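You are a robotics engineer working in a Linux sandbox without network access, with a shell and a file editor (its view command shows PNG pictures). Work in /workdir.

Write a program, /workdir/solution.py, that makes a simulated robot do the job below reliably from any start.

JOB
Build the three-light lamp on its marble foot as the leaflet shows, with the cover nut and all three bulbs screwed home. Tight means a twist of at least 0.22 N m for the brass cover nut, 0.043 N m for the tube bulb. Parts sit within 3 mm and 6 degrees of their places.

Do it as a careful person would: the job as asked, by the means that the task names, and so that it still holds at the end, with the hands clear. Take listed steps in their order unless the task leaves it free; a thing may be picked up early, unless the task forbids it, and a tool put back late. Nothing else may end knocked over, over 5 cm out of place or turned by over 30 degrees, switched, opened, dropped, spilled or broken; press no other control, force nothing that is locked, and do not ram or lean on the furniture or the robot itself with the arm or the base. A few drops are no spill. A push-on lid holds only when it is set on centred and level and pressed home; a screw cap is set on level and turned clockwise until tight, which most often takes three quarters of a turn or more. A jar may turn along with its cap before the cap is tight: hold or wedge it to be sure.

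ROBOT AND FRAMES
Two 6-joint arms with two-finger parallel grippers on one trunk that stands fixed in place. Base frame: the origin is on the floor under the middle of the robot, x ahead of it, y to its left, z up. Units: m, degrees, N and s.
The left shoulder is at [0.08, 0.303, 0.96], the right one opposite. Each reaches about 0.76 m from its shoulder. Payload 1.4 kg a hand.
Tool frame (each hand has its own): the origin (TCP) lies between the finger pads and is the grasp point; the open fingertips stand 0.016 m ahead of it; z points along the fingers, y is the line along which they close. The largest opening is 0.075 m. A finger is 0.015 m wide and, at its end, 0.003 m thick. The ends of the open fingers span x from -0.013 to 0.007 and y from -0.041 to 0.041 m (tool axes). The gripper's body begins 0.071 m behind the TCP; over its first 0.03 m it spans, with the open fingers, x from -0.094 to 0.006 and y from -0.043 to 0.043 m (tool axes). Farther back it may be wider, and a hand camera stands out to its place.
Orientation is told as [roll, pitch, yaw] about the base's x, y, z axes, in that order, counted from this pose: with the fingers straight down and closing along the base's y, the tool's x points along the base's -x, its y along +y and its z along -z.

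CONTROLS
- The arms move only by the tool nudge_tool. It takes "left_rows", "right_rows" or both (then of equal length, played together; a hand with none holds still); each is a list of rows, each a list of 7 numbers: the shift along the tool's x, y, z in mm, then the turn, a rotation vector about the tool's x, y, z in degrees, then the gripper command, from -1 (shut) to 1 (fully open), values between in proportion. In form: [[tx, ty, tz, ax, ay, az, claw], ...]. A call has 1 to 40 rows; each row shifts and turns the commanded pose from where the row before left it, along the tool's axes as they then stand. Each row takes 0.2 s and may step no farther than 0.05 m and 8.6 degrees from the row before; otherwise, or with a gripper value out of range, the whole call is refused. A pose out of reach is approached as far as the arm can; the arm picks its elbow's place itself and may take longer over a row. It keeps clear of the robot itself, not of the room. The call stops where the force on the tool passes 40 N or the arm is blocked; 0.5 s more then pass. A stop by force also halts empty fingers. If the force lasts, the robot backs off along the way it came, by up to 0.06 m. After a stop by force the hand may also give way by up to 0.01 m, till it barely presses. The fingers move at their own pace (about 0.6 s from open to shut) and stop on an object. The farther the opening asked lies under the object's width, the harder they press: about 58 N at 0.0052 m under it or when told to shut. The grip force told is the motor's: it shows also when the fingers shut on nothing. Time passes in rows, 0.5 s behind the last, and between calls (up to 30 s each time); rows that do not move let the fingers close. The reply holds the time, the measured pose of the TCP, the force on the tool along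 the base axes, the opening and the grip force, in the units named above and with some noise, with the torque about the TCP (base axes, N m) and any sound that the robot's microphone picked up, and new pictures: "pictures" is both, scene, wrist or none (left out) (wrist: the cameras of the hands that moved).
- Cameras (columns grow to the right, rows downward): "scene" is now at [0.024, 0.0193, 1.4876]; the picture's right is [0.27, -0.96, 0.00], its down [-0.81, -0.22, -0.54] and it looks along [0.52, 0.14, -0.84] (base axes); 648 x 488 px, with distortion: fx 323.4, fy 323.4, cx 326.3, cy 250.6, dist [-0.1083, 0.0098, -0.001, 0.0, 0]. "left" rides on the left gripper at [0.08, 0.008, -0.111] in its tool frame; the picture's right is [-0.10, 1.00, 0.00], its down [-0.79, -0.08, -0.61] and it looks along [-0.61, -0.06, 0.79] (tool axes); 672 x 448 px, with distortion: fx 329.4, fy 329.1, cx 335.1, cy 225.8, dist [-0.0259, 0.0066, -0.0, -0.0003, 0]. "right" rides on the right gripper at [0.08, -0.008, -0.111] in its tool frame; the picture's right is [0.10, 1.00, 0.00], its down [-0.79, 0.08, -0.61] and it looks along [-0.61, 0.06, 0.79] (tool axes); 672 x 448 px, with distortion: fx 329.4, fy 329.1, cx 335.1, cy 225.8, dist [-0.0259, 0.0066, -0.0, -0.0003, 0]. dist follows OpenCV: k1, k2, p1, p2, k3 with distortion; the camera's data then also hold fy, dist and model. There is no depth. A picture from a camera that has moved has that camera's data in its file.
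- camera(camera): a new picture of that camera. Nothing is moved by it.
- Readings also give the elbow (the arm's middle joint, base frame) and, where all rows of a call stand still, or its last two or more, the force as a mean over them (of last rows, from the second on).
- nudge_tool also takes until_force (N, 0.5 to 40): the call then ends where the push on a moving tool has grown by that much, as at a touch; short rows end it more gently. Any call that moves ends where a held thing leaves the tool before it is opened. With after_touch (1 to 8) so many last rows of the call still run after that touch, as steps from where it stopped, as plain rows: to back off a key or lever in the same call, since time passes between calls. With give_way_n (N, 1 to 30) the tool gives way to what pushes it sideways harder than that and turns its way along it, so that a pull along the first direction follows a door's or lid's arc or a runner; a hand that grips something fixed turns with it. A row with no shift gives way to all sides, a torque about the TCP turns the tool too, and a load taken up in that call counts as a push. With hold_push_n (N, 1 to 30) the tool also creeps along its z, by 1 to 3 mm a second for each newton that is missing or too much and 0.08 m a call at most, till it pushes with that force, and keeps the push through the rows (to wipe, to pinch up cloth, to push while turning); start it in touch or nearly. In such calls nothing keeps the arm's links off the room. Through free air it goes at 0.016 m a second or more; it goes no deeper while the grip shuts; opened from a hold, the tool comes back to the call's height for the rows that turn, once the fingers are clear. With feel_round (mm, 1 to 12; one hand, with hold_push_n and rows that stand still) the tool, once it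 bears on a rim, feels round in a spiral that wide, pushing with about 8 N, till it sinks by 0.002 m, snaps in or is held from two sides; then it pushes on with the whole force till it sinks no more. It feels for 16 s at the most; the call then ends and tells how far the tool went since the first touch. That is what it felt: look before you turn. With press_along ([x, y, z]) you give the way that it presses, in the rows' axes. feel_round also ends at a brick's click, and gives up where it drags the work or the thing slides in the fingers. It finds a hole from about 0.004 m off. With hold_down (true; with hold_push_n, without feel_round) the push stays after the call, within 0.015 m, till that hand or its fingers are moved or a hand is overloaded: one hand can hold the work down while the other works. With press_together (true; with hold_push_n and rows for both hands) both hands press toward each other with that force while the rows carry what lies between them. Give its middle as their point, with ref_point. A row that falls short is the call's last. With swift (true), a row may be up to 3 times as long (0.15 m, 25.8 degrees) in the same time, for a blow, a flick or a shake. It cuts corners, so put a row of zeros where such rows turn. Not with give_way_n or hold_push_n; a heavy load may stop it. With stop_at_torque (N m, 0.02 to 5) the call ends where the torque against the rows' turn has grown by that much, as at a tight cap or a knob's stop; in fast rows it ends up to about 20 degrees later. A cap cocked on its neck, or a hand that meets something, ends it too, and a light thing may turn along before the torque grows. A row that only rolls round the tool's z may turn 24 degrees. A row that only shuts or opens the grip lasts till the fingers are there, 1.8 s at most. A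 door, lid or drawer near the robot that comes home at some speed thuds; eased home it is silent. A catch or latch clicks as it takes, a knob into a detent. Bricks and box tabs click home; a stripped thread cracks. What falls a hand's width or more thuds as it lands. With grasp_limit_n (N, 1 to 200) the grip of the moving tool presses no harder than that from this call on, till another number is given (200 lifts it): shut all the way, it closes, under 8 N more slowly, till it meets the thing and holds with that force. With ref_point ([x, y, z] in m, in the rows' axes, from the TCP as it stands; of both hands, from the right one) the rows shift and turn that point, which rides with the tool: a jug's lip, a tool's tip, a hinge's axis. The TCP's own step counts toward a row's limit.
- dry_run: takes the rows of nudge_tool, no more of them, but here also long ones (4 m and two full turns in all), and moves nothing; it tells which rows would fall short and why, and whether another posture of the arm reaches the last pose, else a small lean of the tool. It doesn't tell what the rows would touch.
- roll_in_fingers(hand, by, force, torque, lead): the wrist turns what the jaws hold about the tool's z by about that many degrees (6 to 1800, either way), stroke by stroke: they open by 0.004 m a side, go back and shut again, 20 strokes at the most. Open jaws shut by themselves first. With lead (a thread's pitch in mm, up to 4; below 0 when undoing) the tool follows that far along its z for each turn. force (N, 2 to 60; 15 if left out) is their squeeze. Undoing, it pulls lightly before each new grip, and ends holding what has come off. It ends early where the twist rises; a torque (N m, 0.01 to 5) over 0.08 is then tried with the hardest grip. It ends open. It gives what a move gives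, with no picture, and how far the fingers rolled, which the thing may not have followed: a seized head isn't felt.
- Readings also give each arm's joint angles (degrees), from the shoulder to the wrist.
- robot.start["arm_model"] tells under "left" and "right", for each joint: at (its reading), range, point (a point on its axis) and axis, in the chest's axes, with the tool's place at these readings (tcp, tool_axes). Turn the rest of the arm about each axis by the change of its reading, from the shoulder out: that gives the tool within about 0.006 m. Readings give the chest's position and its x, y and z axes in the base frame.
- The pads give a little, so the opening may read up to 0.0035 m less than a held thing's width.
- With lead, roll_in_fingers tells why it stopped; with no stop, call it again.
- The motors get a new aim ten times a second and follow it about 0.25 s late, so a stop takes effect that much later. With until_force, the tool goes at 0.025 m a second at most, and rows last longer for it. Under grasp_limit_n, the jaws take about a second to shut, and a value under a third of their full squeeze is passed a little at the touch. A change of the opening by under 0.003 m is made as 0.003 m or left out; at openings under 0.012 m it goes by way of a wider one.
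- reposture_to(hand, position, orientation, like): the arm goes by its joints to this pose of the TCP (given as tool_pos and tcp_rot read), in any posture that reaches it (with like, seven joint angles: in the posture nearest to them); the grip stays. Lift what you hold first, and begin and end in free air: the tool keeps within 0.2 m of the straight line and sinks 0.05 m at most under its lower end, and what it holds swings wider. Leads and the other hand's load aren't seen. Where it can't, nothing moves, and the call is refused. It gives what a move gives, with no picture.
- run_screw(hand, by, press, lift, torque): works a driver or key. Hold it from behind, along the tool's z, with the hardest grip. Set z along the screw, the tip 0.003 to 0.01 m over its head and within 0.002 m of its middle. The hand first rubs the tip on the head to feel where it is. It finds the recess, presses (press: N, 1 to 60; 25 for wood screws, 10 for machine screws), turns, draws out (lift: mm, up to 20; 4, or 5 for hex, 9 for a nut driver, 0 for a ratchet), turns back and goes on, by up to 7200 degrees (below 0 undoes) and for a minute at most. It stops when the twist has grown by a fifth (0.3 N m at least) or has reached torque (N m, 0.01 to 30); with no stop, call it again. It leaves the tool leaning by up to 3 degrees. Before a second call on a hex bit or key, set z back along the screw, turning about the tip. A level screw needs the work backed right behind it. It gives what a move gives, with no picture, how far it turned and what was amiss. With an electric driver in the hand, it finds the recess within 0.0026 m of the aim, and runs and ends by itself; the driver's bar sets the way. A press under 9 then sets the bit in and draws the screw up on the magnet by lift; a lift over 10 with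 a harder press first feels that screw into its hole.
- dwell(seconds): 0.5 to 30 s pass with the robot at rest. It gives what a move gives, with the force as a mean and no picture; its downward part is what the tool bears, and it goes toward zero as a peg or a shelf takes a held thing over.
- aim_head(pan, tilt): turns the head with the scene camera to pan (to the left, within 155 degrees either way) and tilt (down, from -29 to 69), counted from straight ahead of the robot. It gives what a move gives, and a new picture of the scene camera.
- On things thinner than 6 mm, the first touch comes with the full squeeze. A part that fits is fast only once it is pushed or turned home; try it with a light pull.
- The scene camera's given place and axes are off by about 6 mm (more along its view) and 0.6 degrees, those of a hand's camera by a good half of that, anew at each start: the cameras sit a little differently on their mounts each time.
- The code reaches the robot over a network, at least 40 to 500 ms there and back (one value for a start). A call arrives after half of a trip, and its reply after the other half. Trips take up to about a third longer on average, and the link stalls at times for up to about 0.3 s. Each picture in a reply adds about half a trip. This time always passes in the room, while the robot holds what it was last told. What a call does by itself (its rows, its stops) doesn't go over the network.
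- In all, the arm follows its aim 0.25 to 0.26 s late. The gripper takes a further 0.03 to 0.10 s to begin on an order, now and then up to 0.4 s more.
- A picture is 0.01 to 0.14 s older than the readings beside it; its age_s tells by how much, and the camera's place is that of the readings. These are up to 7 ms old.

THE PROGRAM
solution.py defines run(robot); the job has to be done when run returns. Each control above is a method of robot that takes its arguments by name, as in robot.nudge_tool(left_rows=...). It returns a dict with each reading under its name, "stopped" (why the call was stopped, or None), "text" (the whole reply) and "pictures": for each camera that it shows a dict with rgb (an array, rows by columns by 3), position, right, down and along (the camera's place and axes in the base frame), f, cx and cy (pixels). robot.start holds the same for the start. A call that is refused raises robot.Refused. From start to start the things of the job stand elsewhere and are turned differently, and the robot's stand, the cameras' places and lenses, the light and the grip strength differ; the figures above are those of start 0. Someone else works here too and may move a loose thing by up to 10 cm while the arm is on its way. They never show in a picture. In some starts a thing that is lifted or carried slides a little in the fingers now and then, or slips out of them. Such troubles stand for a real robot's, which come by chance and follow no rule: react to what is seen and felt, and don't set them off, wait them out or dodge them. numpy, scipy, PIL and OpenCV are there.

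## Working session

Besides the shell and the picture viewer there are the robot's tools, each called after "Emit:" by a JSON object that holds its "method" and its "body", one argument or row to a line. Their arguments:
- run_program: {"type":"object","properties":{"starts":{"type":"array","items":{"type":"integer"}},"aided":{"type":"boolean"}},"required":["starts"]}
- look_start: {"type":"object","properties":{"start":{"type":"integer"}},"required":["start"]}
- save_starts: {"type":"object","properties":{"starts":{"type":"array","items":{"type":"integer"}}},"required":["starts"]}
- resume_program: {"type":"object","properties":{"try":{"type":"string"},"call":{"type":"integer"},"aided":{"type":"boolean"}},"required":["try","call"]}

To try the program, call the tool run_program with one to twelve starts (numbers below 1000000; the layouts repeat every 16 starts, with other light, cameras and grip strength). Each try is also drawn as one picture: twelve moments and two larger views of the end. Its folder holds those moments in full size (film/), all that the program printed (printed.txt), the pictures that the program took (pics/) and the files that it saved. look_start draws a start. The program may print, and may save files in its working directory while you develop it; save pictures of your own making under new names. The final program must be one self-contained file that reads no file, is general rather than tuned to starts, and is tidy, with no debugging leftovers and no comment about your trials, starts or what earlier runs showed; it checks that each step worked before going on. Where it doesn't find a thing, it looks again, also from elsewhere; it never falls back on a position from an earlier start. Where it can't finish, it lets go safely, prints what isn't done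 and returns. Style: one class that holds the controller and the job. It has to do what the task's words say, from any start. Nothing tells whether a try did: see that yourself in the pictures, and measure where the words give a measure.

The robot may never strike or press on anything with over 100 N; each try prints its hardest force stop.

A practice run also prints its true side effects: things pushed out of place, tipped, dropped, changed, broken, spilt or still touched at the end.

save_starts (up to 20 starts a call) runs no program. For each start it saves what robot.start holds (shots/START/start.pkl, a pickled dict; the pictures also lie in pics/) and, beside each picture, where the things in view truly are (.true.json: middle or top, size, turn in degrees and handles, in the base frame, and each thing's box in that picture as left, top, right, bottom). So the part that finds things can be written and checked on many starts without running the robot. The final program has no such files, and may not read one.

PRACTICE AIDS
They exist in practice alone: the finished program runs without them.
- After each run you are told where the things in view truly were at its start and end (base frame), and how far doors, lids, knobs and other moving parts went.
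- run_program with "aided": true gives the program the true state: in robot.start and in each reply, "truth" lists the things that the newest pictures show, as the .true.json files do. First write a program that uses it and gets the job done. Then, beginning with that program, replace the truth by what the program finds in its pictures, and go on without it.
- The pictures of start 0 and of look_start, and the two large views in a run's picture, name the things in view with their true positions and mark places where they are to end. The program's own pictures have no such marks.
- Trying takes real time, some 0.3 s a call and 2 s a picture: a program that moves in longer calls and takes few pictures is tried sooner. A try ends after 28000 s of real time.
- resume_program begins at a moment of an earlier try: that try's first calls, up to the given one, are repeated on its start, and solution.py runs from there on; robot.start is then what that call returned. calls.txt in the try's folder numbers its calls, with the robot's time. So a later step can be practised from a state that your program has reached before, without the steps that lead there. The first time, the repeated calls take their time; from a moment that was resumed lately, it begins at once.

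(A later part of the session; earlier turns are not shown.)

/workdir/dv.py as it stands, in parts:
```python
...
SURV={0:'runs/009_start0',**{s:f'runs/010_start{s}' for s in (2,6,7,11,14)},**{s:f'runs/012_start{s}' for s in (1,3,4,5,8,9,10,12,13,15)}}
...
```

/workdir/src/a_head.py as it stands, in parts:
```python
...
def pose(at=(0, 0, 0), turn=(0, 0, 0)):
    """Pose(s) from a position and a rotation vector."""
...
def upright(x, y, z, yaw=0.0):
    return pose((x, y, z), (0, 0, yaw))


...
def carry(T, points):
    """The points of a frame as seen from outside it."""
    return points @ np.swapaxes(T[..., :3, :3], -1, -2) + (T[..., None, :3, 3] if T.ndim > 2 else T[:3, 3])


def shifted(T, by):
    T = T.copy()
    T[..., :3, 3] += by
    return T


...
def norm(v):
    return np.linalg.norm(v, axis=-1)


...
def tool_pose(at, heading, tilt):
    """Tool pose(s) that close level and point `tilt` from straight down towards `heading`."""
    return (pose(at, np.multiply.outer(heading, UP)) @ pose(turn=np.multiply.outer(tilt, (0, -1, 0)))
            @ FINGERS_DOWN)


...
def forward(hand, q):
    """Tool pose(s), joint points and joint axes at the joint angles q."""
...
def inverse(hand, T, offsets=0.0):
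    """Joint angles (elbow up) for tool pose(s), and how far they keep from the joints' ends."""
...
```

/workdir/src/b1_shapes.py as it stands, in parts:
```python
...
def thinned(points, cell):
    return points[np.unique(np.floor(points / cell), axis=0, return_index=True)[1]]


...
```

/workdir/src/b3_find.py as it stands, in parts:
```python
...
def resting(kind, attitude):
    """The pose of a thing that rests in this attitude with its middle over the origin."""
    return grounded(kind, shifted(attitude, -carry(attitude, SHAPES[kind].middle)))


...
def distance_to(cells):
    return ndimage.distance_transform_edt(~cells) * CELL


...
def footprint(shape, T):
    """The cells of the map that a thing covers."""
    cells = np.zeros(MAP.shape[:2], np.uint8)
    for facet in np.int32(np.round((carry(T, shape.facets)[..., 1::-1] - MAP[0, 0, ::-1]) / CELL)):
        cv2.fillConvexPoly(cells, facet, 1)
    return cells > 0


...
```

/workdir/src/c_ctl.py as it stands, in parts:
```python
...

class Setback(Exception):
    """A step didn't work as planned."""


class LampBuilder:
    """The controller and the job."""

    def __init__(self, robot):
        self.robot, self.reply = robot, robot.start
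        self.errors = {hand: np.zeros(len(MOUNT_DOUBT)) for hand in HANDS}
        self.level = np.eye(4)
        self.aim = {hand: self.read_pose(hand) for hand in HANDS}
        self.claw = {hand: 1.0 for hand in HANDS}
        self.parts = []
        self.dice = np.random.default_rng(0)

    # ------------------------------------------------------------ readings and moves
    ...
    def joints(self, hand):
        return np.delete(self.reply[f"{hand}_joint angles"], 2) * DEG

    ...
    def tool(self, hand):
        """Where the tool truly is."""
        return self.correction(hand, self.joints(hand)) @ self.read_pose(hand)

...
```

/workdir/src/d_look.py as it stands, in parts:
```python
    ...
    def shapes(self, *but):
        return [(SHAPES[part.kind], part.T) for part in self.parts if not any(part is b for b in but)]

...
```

```bash
cd /workdir && cat > src/b4_plan.py <<'E'


# ---------------------------------------------------------------- holds and the room they need

# height on the thing, its width there, how far ahead of the TCP the pads meet it (mm); whether it is fit to build with
GRIPS = {"foot": [(62, 7.2, 0, 1)], "column": [(55.5, 41.2, 2, 1), (25, 45.6, 3, 0)], "hub": [(12.5, 58, 7, 1)],
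         "arm": [(62, 19.3, 0, 1), (13, 28.8, 6, 0)], "nut": [(26, 27.9, 3, 1)], "cup": [(10.6, 51, 9, 1)],
         "sleeve": [(38.5, 37.9, 3, 1), (14, 26.9, 5, 0)], "shade": [(61, 60.3, 9, 1)],
         "bulb": [(42, 24, 3, 1), (34, 24, 7, 0), (23, 24, 7, 0), (6, 13, 7, 0)]}
SQUEEZE = {"foot": 200, "column": 30, "hub": 35, "arm": 45, "nut": 30, "cup": 18, "sleeve": 18, "shade": 14, "bulb": 14}
TILTS = np.r_[-135:-14:15, 0, 8, 15, 22, 30, 37, 45, 52, 60:136:15] * DEG
SPINS = upright(0, 0, 0) @ pose(turn=np.outer(np.arange(36) * 10 * DEG, UP))
BACK = 0.065        # how far the hand draws back from a hold

# balls that fill the hand: x, y, z and radius in mm
FINGER_BALLS = np.array([(x, y, z, r) for xs, y, z, r in [
    ((-2, 5), 1.7, 12, 3), ((-11, -4, 3), 2.7, 3, 4), ((-19, -8, 2), 4, -8, 5.5), ((-29, -14, 0), 7.5, -22, 8),
    ((-44, -23, -3), 11, -38, 11), ((-68, -48, -28, -6), 14, -56, 14)] for x in xs]) * MM
BODY_BALLS = np.array([(x, y, -86, 26) for x in (-74, -44, -14) for y in (-24, 24)]
                      + [(-44, 0, -125, 40), (-44, 0, -166, 46), (88, 0, -121, 31), (25, 0, -115, 14),
                         (52, 0, -118, 14)]) * MM
FINGER_CORNERS = np.array([(x, y, z) for x, z, ys in [(7, 15, (0, 3)), (-4, 15, (0, 3)), (-17, 0, (6,)), (-80, -53, (25,))]
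                           for y in ys]) * MM


def holds_of(kind):
    """The tool poses, in a thing's own frame, at which the hand may hold it."""
    spins = np.arange(3, 36, 6) if kind == "hub" else np.arange(36)
    grip, tilt, spin = (a.ravel() for a in np.meshgrid(np.arange(len(GRIPS[kind])), TILTS, spins, indexing="ij"))
    height, width, lead, fit_ = np.array(GRIPS[kind], float)[grip].T
    T = SPINS[spin] @ tool_pose(np.outer(height * MM, UP), 0 * tilt, tilt) @ pose(np.outer(-lead * MM, UP))
    family = np.unique(np.c_[grip, tilt, spin % {"arm": 36, "hub": 12}.get(kind, 1)], axis=0, return_inverse=True)[1]
    return Record(T=T, width=width * MM, tilt=tilt, family=family, opening=np.minimum(width + 20, 75) * MM,
                  builds=(fit_ > 0) & (tilt >= 0) & (tilt < 46 * DEG))


HOLDS = {kind: holds_of(kind) for kind in GRIPS}


def both_fingers(points, opening):
    points = points + np.multiply.outer(opening / 2, (0, 1, 0))[..., None, :]
    return np.concatenate([points, points * (1, -1, 1)], -2)


def arm_balls(hand, tools, opening):
    """Middles and radii of balls that fill fingers, hand and forearm at each tool pose."""
    points = forward(hand, inverse(hand, tools)[0])[1]
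    fore = points[:, 3, None] + np.linspace(0, 1, 5)[:, None] * (points[:, 2, None] - points[:, 3, None])
    return (np.concatenate([carry(tools, both_fingers(FINGER_BALLS[:, :3], opening)), carry(tools, BODY_BALLS[:, :3]),
                            fore], 1), np.r_[FINGER_BALLS[:, 3], FINGER_BALLS[:, 3], BODY_BALLS[:, 3], [0.05] * 5])


def finger_height(tools, opening):
    return carry(tools, both_fingers(FINGER_CORNERS, opening))[..., 2].min(-1) - TABLE


def gaps(room, middles, radii):
    """How far each set of balls keeps from the points in the room, the other arm and the robot's deck."""
    near = np.minimum(room.tree.query(middles, distance_upper_bound=0.085)[0], 0.085)
    deck = norm(np.maximum(np.abs(middles - (-0.2, 0, 0.83)) - (0.36, 0.42, 0.063), 0))
    near = np.minimum(near, deck)
    for middle, radius in room.balls:
        near = np.minimum(near, norm(middles - middle) - radius)
    return (near - radii).min(-1)


def hand_gaps(room, hand, tools, opening):
    middles, radii = arm_balls(hand, tools, opening)
    body = 2 * len(FINGER_BALLS)
    return np.minimum(gaps(room, middles, radii), (middles[:, body:, 2] - radii[body:]).min(1) - TABLE)


def crowding(gap):
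    """The cost of coming this near to something."""
    return np.where(gap > 1.5 * MM, (np.maximum(12 * MM - gap, 0) / (4.5 * MM)) ** 2, np.inf)


def cheapest(costs, further, most=900):
    """The choice whose known cost and further cost add up least, and that sum. Further costs are found lazily."""
    order, best = np.argsort(costs)[:most], (None, np.inf)
    for first in range(0, len(order), 60):
        batch = order[first:first + 60]
        batch = batch[costs[batch] < best[1]]
        if not len(batch):
            break
        total = costs[batch] + further(batch)
        if total.min() < best[1]:
            best = batch[total.argmin()], total.min()
    return best
E
cat > src/e_plan.py <<'E'

    # ------------------------------------------------------------ planning

    def room(self, hand=None, but=(), more=()):
        """What a hand has to keep clear of: things, clutter and, if the hand is named, the other arm."""
        things = self.shapes(*but, *[part for part in self.parts if part.hand and part.hand == hand]) + list(more)
        points = np.vstack([self.clutter] + [carry(T, shape.skin) for shape, T in things])
        balls = []
        if hand:
            middles, radii = arm_balls(OTHER[hand], self.tool(OTHER[hand])[None], self.width(OTHER[hand]))
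            balls = list(zip(middles[0], radii + 2 * MM))
        return Record(tree=cKDTree(points, balanced_tree=False), balls=balls)

    def strain(self, hand, tools):
        """The cost of standing near the ends of the joints."""
        room = inverse(hand, inv(self.level) @ tools, self.errors[hand][:6])[1]
        return np.where(room > 4 * DEG, (np.maximum(18 * DEG - room, 0) / (8 * DEG)) ** 2, np.inf)

    def reach_cost(self, hand, tools, opening, rise):
        """The cost of holding at tool poses, drawing back from them and rising from them."""
        cost = np.full(len(tools), np.inf)
        k = (finger_height(tools, opening) > MM) & (tools[:, 2, 2] < 0.3)
        stations = [tools[k], tools[k] @ pose((0, 0, -BACK)), shifted(tools[k], rise * UP)]
        cost[k] = (np.max([self.strain(hand, T) for T in stations], 0)
                   + ((np.arccos(-tools[k, 2, 2]) - 20 * DEG) / (25 * DEG)) ** 2 + (np.abs(tools[k, 2, 1]) / 0.25) ** 2)
        return cost

    def room_cost(self, hand, tools, opening, rise, room):
        stations = [tools @ pose((0, 0, -share * BACK)) for share in (0, 0.3, 1)]
        stations += [shifted(tools, share * rise * UP) for share in (0.4, 1)]
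        return crowding(np.min([hand_gaps(room, hand, T, opening) for T in stations], 0))

    def hold_costs(self, hand, kind, T, rise, room, building=False):
        """The cost of each of a thing's holds where it rests at T."""
        holds = HOLDS[kind]
        tools = T @ holds.T
        cost = self.reach_cost(hand, tools, holds.opening, rise) + np.where(holds.builds | (not building), 0, np.inf)
        k = np.flatnonzero(cost < 12)
        cost[cost >= 12] = np.inf
        if len(k):
            own = Record(tree=cKDTree(SHAPES[kind].skin), balls=[])
            balls = carry(holds.T[k], np.concatenate([both_fingers(FINGER_BALLS[:, :3], holds.width[k]), np.broadcast_to(
                BODY_BALLS[:, :3], (len(k), len(BODY_BALLS), 3))], 1))
            radii = np.r_[FINGER_BALLS[:, 3], FINGER_BALLS[:, 3], BODY_BALLS[:, 3]]
            cost[k] += np.where((own.tree.query(balls)[0] - radii).min(1) > -3.5 * MM, 0, np.inf)
            cost[k] += self.room_cost(hand, tools[k], holds.opening[k], rise, room)
        return cost

    def free_spots(self, kind, attitude, count, keep_off):
        """Poses, at random, at which a thing could rest on bare table with room round it."""
        shape = SHAPES[kind]
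        covered = np.any([footprint(*thing) for thing in keep_off], 0)
        room = np.minimum(distance_to(~self.free) + 5 * MM, distance_to(covered))
        cells = np.argwhere(room > 0.02)
        spots = MAP[tuple(cells[self.dice.integers(len(cells), size=count)].T)]
        poses = pose(np.c_[spots, 0 * spots[:, 0]], np.outer(self.dice.uniform(0, 2 * np.pi, count), UP))
        poses = poses @ resting(kind, attitude)
        rim = np.round((carry(poses, thinned(shape.corners, 15 * MM))[..., :2] - MAP[0, 0]) / CELL).astype(int)
        gap = room[tuple(np.moveaxis(np.clip(rim, 0, np.array(room.shape) - 1), -1, 0))].min(1)
        return poses, np.where(gap > 0.015, (np.maximum(0.04 - gap, 0) / 0.015) ** 2, np.inf)

    def draw(self, costs, count):
        odds = np.exp((costs.min() - costs) / 1.5)
        return self.dice.choice(len(costs), count, p=odds / odds.sum())

    def plan_relay(self, part, giver, starts, taker, ends, ghosts=(), count=20000):
        """The best way to set a thing down on the table, so that it can be taken on from there."""
        holds = HOLDS[part.kind]
        stands = part.kind != "bulb" and part.T[2, 2] < 0.98
        attitude = np.eye(4) if stands else shifted(part.T, -part.T[:3, 3])
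        poses, cost = self.free_spots(part.kind, attitude, count, self.shapes(part) + list(ghosts))
        i, j = self.draw(starts.costs, count), self.draw(ends, count)
        give, take = poses @ starts.T[i], poses @ holds.T[j]
        cost += starts.costs[i] + ends[j] + 2 * norm(poses[:, :2, 3] - part.T[:2, 3])
        k = np.isfinite(cost)
        cost[k] += (self.reach_cost(giver, give[k], starts.opening[i[k]], BACK)
                    + self.reach_cost(taker, take[k], holds.opening[j[k]], BACK))
        now, later = self.room(but=[part]), self.room(but=[part], more=ghosts)
        k, total = cheapest(cost, lambda k: self.room_cost(giver, give[k], starts.opening[i[k]], BACK, now)
                            + self.room_cost(taker, take[k], holds.opening[j[k]], BACK, later))
        return Record(way="table", hand=giver, cost=total + 4, **{} if k is None else dict(hold=i[k], T=poses[k]))

    def plan_handover(self, part, giver, starts, ends, count=40000):
        """The best way to pass a thing to the other hand in the air."""
        holds, taker, dice = HOLDS[part.kind], OTHER[giver], self.dice
        i, j = self.draw(starts.costs, count), self.draw(ends, count)
        at = dice.uniform((0.22, -0.25, 0.84), (0.46, 0.25, 1.08), (count, 3))
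        take = tool_pose(at, dice.uniform(-130, 30, count) * DEG * SIDE[taker], dice.uniform(0, 100, count) * DEG)
        take = take @ pose(turn=np.outer(dice.normal(0, 25 * DEG, count), UP))
        poses = take @ inv(holds.T)[j]
        give = poses @ starts.T[i]
        cost = starts.costs[i] + ends[j] + 10 * (at[:, 2] - 0.84) + 2 * (1 + take[:, 2, 2]) ** 2
        cost += np.where((give[:, :3, 2] * take[:, :3, 2]).sum(1) < 0.4, 0, np.inf)
        for hand, tools in ((giver, give), (taker, take)):
            for back in (0, BACK):
                k = np.isfinite(cost)
                cost[k] += self.strain(hand, tools[k] @ pose((0, 0, -back))) / 2
        room = self.room(but=[part])

        def further(k):
            arms = [[arm_balls(hand, tools[k] @ pose((0, 0, -back)), opening) for back in (0, 0.02, BACK)]
                    for hand, tools, opening in ((giver, give, starts.opening[i[k]]), (taker, take, holds.opening[j[k]]))]
            apart = np.min([(norm(a[:, :, None] - b[:, None]) - ra[:, None] - rb).min((1, 2))
                            for (a, ra), (b, rb) in [(arms[0][0], arm) for arm in arms[1]]
                            + [(arm, arms[1][0]) for arm in arms[0][1:]]], 0)
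            clear = np.min([np.minimum(gaps(room, a, r), (a[..., 2] - r).min(1) - TABLE) for a, r in arms[0] + arms[1]], 0)
            return crowding(apart - 2 * MM) + crowding(clear - 0.012)

        k, total = cheapest(cost, further)
        return Record(way="air", hand=giver, cost=total + 4,
                      **{} if k is None else dict(hold=i[k], T=poses[k], next_hold=j[k]))

    def start_holds(self, part):
        """For each hand that could take a thing, or has it: the holds to start from."""
        holds, starts = HOLDS[part.kind], {}
        if part.hand:
            return {part.hand: Record(T=part.hold[None], costs=np.zeros(1), opening=holds.opening[[part.hold_index]],
                                      index=np.array([part.hold_index]))}
        room = self.room(but=[part])
        for hand in HANDS:
            costs = self.hold_costs(hand, part.kind, part.T, BACK, room)
            if len(k := np.flatnonzero(np.isfinite(costs))):
                starts[hand] = Record(T=holds.T[k], costs=costs[k], opening=holds.opening[k], index=k)
        return starts

    def plan_move(self, part, targets, rise):
        """The first leg of the best way to bring a thing to one of the target poses."""
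        holds, room, starts = HOLDS[part.kind], self.room(but=[part]), self.start_holds(part)
        ends = {}
        for hand in HANDS:
            costs = np.min([self.hold_costs(hand, part.kind, T, rise, room, building=True) for T in targets], 0)
            best = np.full(holds.family.max() + 1, np.inf)
            np.minimum.at(best, holds.family, costs)
            if np.isfinite(best).any():
                ends[hand] = best[holds.family]
        legs = []
        for hand in starts.keys() & ends.keys():
            costs = starts[hand].costs + ends[hand][starts[hand].index]
            legs.append(Record(way="direct", hand=hand, cost=costs.min(), hold=costs.argmin()))
        if min([leg.cost for leg in legs] + [np.inf]) > 6:
            for giver in starts:
                for taker in ends:
                    if part.kind != "bulb":
                        legs.append(self.plan_relay(part, giver, starts[giver], taker, ends[taker]))
                    if giver != taker and part.T[2, 2] < 0.9:
                        legs.append(self.plan_handover(part, giver, starts[giver], ends[taker]))
        leg = min(legs, key=lambda leg: leg.cost, default=None)
        if leg is None or not np.isfinite(leg.cost):
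            raise Setback(f"no way to bring the {part.kind} to its place")
        leg.hold = starts[leg.hand].index[leg.hold]
        return leg

    def plan_route(self, hand, start, end):
        """Stations between which the hand can swing, with what it holds, clear of everything."""
        room, opening = self.room(hand), self.width(hand)
        load = [carry(inv(part.hold), thinned(SHAPES[part.kind].skin, 0.012)) for part in self.parts if part.hand == hand]

        def gap(tools):
            found = [hand_gaps(room, hand, tools, opening), finger_height(tools, opening)]
            for points in load:
                points = carry(tools, points)
                found += [gaps(room, points, 2 * MM), points[..., 2].min(1) - TABLE]
            return np.min(found, 0)

        ends = inverse(hand, np.array([start, end]))[0]
        end_gaps = gap(np.array([start, end]))
        for margin, count, spread in ((0.028, 40, 0.1), (0.016, 80, 0.14), (0.006, 120, 0.14)):
            stations = forward(hand, ends[0] + self.dice.uniform(-0.3, 1.3, (count, 1)).clip(0, 1) * (ends[1] - ends[0]))[0]
            stations = shifted(stations, self.dice.normal(0, spread / 2, (count, 3)) * (1, 1, 0)
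                               + np.outer(self.dice.uniform(0, 1.5 * spread, count), UP))
            stations = stations @ pose(turn=np.outer(self.dice.uniform(0, 3 * spread, count), (0, -1, 0)))
            stations = stations[np.isfinite(self.strain(hand, stations))]
            stations = np.array([start, end, *stations[gap(stations) > margin]] if len(stations) else [start, end])
            q = inverse(hand, stations)[0]
            lengths = norm((q[:, None] - q) * (0.4, 0.35, 0.3, 0.2, 0.15, 0.08)) + 0.03
            checked = set()
            for _ in range(150):
                before = sparse.csgraph.dijkstra(lengths, indices=1, return_predecessors=True)[1]
                path = [0]
                while path[-1] > 1 or len(path) == 1:
                    path.append(before[path[-1]])
                if path[-1] < 0:
                    break
                for a, b in set(zip(path, path[1:])) - checked:
                    tools = forward(hand, np.linspace(q[a], q[b], int(lengths[a, b] / 0.012) + 2))[0]
                    need = end_gaps[:, None] - 2 * MM + 0.25 * norm(tools[:, :3, 3] - stations[:2, None, :3, 3])
                    if (gap(tools) < np.minimum(need.min(0), margin)).any():
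                        lengths[a, b] = lengths[b, a] = 0
                        break
                    checked.add((a, b))
                else:
                    return list(stations[path[1:]])
        raise Setback(f"no free way for the {hand} hand")
E
python - <<'E'
s=open('src/c_ctl.py').read()
s=s.replace('''class LampBuilder:''','''class Setback(Exception):
    """A step didn't work as planned."""


class LampBuilder:''').replace("        self.parts = []\n","        self.parts = []\n        self.dice = np.random.default_rng(0)\n")
open('src/c_ctl.py','w').write(s)
E
cat >> dv.py <<'E'
def stated(s):
    b=LampBuilder.__new__(LampBuilder);b.__dict__.update(pickle.load(open('/workdir/'+SURV[s]+'/state.pkl','rb')));b.dice=np.random.default_rng(0);return b
E
cat > tmp/p1.py <<'E'
import sys;sys.path.insert(0,'/workdir')
from dv import *
b=stated(1);b.clutter=np.array([[5,5,5.]])
def lamp(x,y,yaw):
    F=upright(x,y,TABLE,yaw);H=F@pose((0,0,.076));A=[H@upright(0,0,0,k*120*DEG)@pose((PIN+EYE,0,.0065)) for k in range(3)]
    return [('foot',[F],.03),('column',[F@pose((0,0,.018))],.1),('hub',[H],.042),('arm',A,.015),('nut',[F@pose((0,0,.0973))],.021),('cup',[a@pose((0,0,.025)) for a in A],.055),('sleeve',[a@pose((0,0,.0276)) for a in A],.0524),('bulb',[a@pose((0,0,.0661)) for a in A],.014),('shade',[a@pose((0,0,.063)) for a in A],.061)]
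for x,y,yaw in [(.34,0,60),(.38,0,60),(.42,0,60),(.38,.05,60),(.38,.1,60),(.38,.05,80),(.42,.05,80),(.38,0,80),(.38,0,0),(.34,.05,20),(.45,.1,80)]:
    b.parts=[];o='';t=time.time()
    for k,Ts,rise in lamp(x,y,yaw*DEG):
        new=[Record(kind=k,T=T,hand=None) for T in Ts];b.parts+=new
        if k in('arm','nut','cup','bulb','shade'):
            o+=' '+k[:3]+' '+'|'.join(','.join('%.1f'%b.hold_costs(h,k,p.T,rise+.03,b.room(but=[p]),True).min() for p in new) for h in HANDS)
    print(x,y,yaw,o)
print(time.time()-t)
E
OMP_NUM_THREADS=1 python tmp/p1.py
```

```text
0.34 0 60  arm nan,nan,0.0|nan,nan,0.0 nut nan|nan cup nan,nan,0.0|nan,nan,0.0 bul nan,nan,0.2|nan,nan,0.0 sha nan,nan,0.5|nan,nan,0.1
0.38 0 60  arm nan,nan,0.0|nan,nan,0.0 nut nan|nan cup nan,nan,0.2|nan,nan,0.0 bul nan,nan,0.2|nan,nan,0.0 sha nan,nan,0.5|nan,nan,0.2
0.42 0 60  arm nan,nan,0.2|nan,nan,0.0 nut nan|nan cup nan,nan,0.2|nan,nan,0.0 bul nan,nan,0.5|nan,nan,0.0 sha nan,nan,1.0|nan,nan,0.2
0.38 0.05 60  arm nan,nan,0.0|nan,nan,0.0 nut nan|nan cup nan,nan,0.0|nan,nan,0.0 bul nan,nan,0.0|nan,nan,0.0 sha nan,nan,0.3|nan,nan,0.2
0.38 0.1 60  arm nan,nan,0.0|nan,nan,0.0 nut nan|nan cup nan,nan,0.0|nan,nan,0.0 bul nan,nan,0.0|nan,nan,0.0 sha nan,nan,0.2|nan,nan,0.2
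0.38 0.05 80  arm 0.0,0.0,0.0|0.2,0.0,0.0 nut 0.0|0.0 cup 0.0,0.0,0.0|0.2,0.0,0.0 bul 0.0,0.0,0.2|0.5,0.0,0.0 sha 0.1,0.0,0.5|1.0,0.1,0.2
0.42 0.05 80  arm 0.0,0.0,0.2|0.5,0.0,0.0 nut 0.0|0.0 cup 0.0,0.0,0.2|0.5,0.0,0.1 bul 0.0,0.0,0.2|1.0,0.0,0.2 sha 0.2,0.2,0.5|5.5,0.2,0.5
0.38 0 80  arm 0.0,0.0,0.2|0.0,0.0,0.0 nut 0.0|0.0 cup 0.0,0.0,0.2|0.0,0.0,0.0 bul 0.0,0.0,0.2|0.2,0.0,0.0 sha 0.2,0.2,0.5|0.5,0.0,0.2
0.38 0 0  arm nan,nan,0.0|nan,nan,0.0 nut nan|nan cup nan,nan,0.0|nan,nan,0.0 bul nan,nan,0.0|nan,nan,0.0 sha nan,nan,0.2|nan,nan,0.0
0.34 0.05 20  arm 0.0,0.0,0.0|0.1,0.0,0.0 nut 0.0|0.0 cup 0.0,0.0,0.0|0.2,0.0,0.0 bul 0.0,0.0,0.0|0.2,0.0,0.0 sha 0.2,0.0,0.2|0.5,0.2,0.0
0.45 0.1 80  arm 0.0,0.0,0.0|inf,0.0,0.5 nut 0.0|0.2 cup 0.0,0.0,0.2|inf,0.0,0.5 bul 0.0,0.0,0.2|inf,0.0,0.5 sha 0.2,0.1,0.5|inf,0.2,1.0
0.45871877670288086cls:214: RuntimeWarning: invalid value encountered in arccos
```

```bash
cd /workdir && wc -l src/*.py && cat solution.py && cat dv.py devlib.py
```

```text
  299 src/a_head.py
  129 src/b1_shapes.py
  152 src/b2_fit.py
  223 src/b3_find.py
   89 src/b4_plan.py
  117 src/c_ctl.py
   72 src/d_look.py
  193 src/e_plan.py
 1274 total
import sys, pickle, glob
sys.path.insert(0,'/workdir')
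exec(compile(''.join(open(f).read() for f in sorted(glob.glob('/workdir/src/*.py'))),'all','exec'))
from devlib import Rec
def run(robot):
    LampBuilder(Rec(robot)).look_round()
"""offline helpers"""
import sys,pickle,time,glob
for f in sorted(glob.glob('/workdir/src/[ab]*.py')): exec(compile(open(f).read(),f,'exec'))
from devlib import load,rpy2R
from mont import montage,tag
np.set_printoptions(precision=2,suppress=True,linewidth=170)
def merged(run):
    L={};last={}
    for e in load('/workdir/'+run+'/log.pkl'):
        last={**last,'pictures':{},**e['r']};L[e['n']]=last
    return L
def readpose(r,h):
    T=pose(r[h+'_tool_pos']);T[:3,:3]=rpy2R(r[h+'_tcp_rot']);return T
def qof(r,h): return np.radians(np.array(r[h+'_joint angles'])[[0,1,3,4,5,6]])
def toolof(r,h,E): return corrected(h,qof(r,h),E[h])@readpose(r,h)
def cal(r,c,E):
    p=r['pictures'][c];v=Record(hand=c if c!='scene' else None,rgb=p['rgb'],given=camera_pose(p),K=np.array([[p['f'],0,p['cx']],[0,p['fy'],p['cy']],[0,0,1.]]),dist=np.array(p['dist'],float))
    v.T=v.given
    if v.hand:
        v.q=qof(r,c);v.read=readpose(r,c);m=corrected(c,v.q,E[c]);v.tool=m@v.read;v.T=seated(m@v.given,v.tool,E[c][6:12])
    v.hands=[s for h in HANDS for s in hand_shapes(toolof(r,h,E),r[h+'_gripper_width'])]
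    return prepare(v)
def draw(v,things,size=400,t='',others=(),pad=1.25,about=None):
    """crop round the first thing with outlines"""
    sh,T=things[0][:2];px=project(v,carry(T,sh.corners))[0] if about is None else project(v,about)[0]
    lo,hi=np.maximum(px.min(0),0),np.minimum(px.max(0),v.rgb.shape[1::-1]);c=(lo+hi)/2;w=max((hi-lo).max()*pad,30);s=size/w*(-1 if v.hand else 1)
    A=np.c_[np.eye(2)*s,size/2-s*c];im=cv2.warpAffine(v.rgb[:,:,::-1].copy(),A,(size,size),flags=cv2.INTER_CUBIC);im=(255*(im/255.)**.65).astype(np.uint8)
    for k,(sh,T) in enumerate(things):
        l=outline(v,sh,T,[x for j,x in enumerate(things) if j!=k]+list(others))
        if len(l.points):
            for p in project(v,carry(T,l.points))[0]@A[:,:2].T+A[:,2]: cv2.circle(im,(int(p[0]*16),int(p[1]*16)),16,[(0,255,0),(255,0,255),(0,255,255),(255,255,0)][k%4],-1,cv2.LINE_AA,4)
    return tag(im,t)
KIND={'foot':'foot','column':'column','hub':'hub','lamp arm':'arm','nut':'nut','cup':'cup','sleeve':'sleeve','shade':'shade','bulb':'bulb'}
def truths(tr):
    out=[]
    for t in tr:
        k=[v for n,v in KIND.items() if n in t['name']]
        if not k: continue
        k=k[0];T=upright(*t['centre'][:2],t['foot_top_z'][0],t['yaw']*DEG)
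        if k=='arm': T=T@pose((.035,0,0))
        if k=='hub': T=T@upright(0,0,0,30*DEG)
        out.append((k,T,t))
    return out
exec(compile(''.join(open(f).read() for f in sorted(glob.glob('/workdir/src/[c-y]*.py'))),'cls','exec'))
class Replay:
    class Refused(Exception): pass
    def __init__(s,run): s.L=load('/workdir/'+run+'/log.pkl');s.start=s.L[0]['r'];s._n=0
    def __getattr__(s,name):
        def g(**kw):
            s._n+=1;return s.L[s._n]['r']
        return g
def shot_truth(s):
    import json;out={}
    for f in glob.glob(f'/workdir/shots/{s}/pics/*.true.json'):
        J=json.load(open(f));J=J if isinstance(J,list) else J[[k for k in J if isinstance(J[k],list)][0]]
        for t in J: out[(t['name'],tuple(t['centre']))]=t
    return truths(list(out.values()))
SURV={0:'runs/009_start0',**{s:f'runs/010_start{s}' for s in (2,6,7,11,14)},**{s:f'runs/012_start{s}' for s in (1,3,4,5,8,9,10,12,13,15)}}
def surveyed(s,run=None):
    import os
    run=run or SURV[s];b=LampBuilder(Replay(run));V=b.look_round();f=f'/workdir/{run}/ba.pkl'
    if not os.path.exists(f):
        t=time.time();E,D,X=bundle_adjust(V);pickle.dump((E,D,X,[(v.T,v.tool) for v in V]),open(f,'wb'));sc=np.r_[[1/DEG]*6,[1000]*3,[1/DEG]*3,1]
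        print(s,len(X),round(time.time()-t,1))
        for h in HANDS: print(' ',h[0],E[h]*sc,'\n   ',D[h]*sc)
    E,D,X,P=pickle.load(open(f,'rb'));b=LampBuilder(Replay(run));b.errors=E;V=b.look_round()
    for v,(T,tool) in zip(V,P): v.T=T
    return b,V,X
def stated(s):
    b=LampBuilder.__new__(LampBuilder);b.__dict__.update(pickle.load(open('/workdir/'+SURV[s]+'/state.pkl','rb')));b.dice=np.random.default_rng(0);return b
import numpy as np, cv2, pickle, time
from scipy.spatial.transform import Rotation as Rot
R0=np.diag([-1.,1,-1])
def rpy2R(r): return Rot.from_euler('xyz',r,degrees=True).as_matrix()@R0
def R2rpy(R): return Rot.from_matrix(R@R0).as_euler('xyz',degrees=True)
class Rec:
    """wraps robot, logs all calls"""
    def __init__(s,robot,name='log.pkl'):
        s._r=robot; s.start=robot.start; s.Refused=robot.Refused; s._f=open(name,'wb'); s._n=0; s._put('start',{},robot.start)
    def _put(s,name,kw,r):
        r2=dict(r)
        if 'pictures' in r2 and r2['pictures']:
            r2['pictures']={c:{k:(v if k!='rgb' else cv2.imencode('.png',v)[1]) for k,v in p.items()} for c,p in r['pictures'].items()}
        pickle.dump(dict(n=s._n,name=name,kw=kw,r=r2,wall=time.time()),s._f); s._f.flush()
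    def __getattr__(s,name):
        f=getattr(s._r,name)
        def g(**kw):
            r=f(**kw); s._n+=1; s._put(name,kw,r); return r
        return g
def load(path,decode=True):
    out=[]
    with open(path,'rb') as f:
        while True:
            try: e=pickle.load(f)
            except Exception: break
            if decode and isinstance(e,dict) and 'r' in e:
                for p in (e['r'].get('pictures') or {}).values(): p['rgb']=cv2.imdecode(p['rgb'],1)
            out.append(e)
    return out
class Dev:
    def __init__(s,robot):
        s.robot=Rec(robot); s.last=robot.start; s.claw={'left':1,'right':1}
        s.cmd={h:s.pose(h) for h in ('left','right')}; s.out=open('dev.txt','w')
    def say(s,*a): print(*a,file=s.out,flush=True)
    def pose(s,h): return np.array(s.last[h+'_tool_pos']),rpy2R(s.last[h+'_tcp_rot'])
    def rows(s,h,p,R,frm,step=0.03,astep=7):
        p0,Ra=frm
        rv=Rot.from_matrix(Ra.T@R).as_rotvec()
        n=int(max(1,np.ceil(np.linalg.norm(p-p0)/step),np.ceil(np.degrees(np.linalg.norm(rv))/astep)))
        rows=[];Rc=Ra
        for i in range(n):
            rows.append([float(v) for v in (*(Rc.T@(p-p0)/n*1000),*np.degrees(rv/n),s.claw[h])])
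            Rc=Rc@Rot.from_rotvec(rv/n).as_matrix()
        return rows
    def move(s,h,p,rpy,frm='meas',**kw):
        p=np.array(p,float);R=rpy2R(rpy) if np.size(rpy)==3 else rpy
        rows=s.rows(h,p,R,s.pose(h) if frm=='meas' else s.cmd[h])
        s.last=s.robot.nudge_tool(**{h+'_rows':rows},**kw); s.cmd[h]=(p,R)
        q,Q=s.pose(h)
        s.say(s.robot._n,h,'t',s.last['clock'],'want',np.round(p,4),np.round(R2rpy(R),1),'err mm',np.round((q-p)*1000,1),'rot',np.round(np.degrees(Rot.from_matrix(Q@R.T).as_rotvec()),1),'F',s.last[h+'_force'],s.last['stopped'])
        return s.last
    def raw(s,h,rows,**kw):
        p0,Ra=s.pose(h)
        s.last=s.robot.nudge_tool(**{h+'_rows':rows},**kw)
        q,Q=s.pose(h)
        s.say(s.robot._n,h,'t',s.last['clock'],'raw',np.round(np.sum(rows,0)[:6],2),'moved',np.round(Ra.T@(q-p0)*1000,1),np.round(np.degrees(Rot.from_matrix(Ra.T@Q).as_rotvec()),1),'pos',q,'F',s.last[h+'_force'],'w',s.last[h+'_gripper_width'],s.last[h+'_grasp_force'],s.last['stopped'])
        return s.last
```

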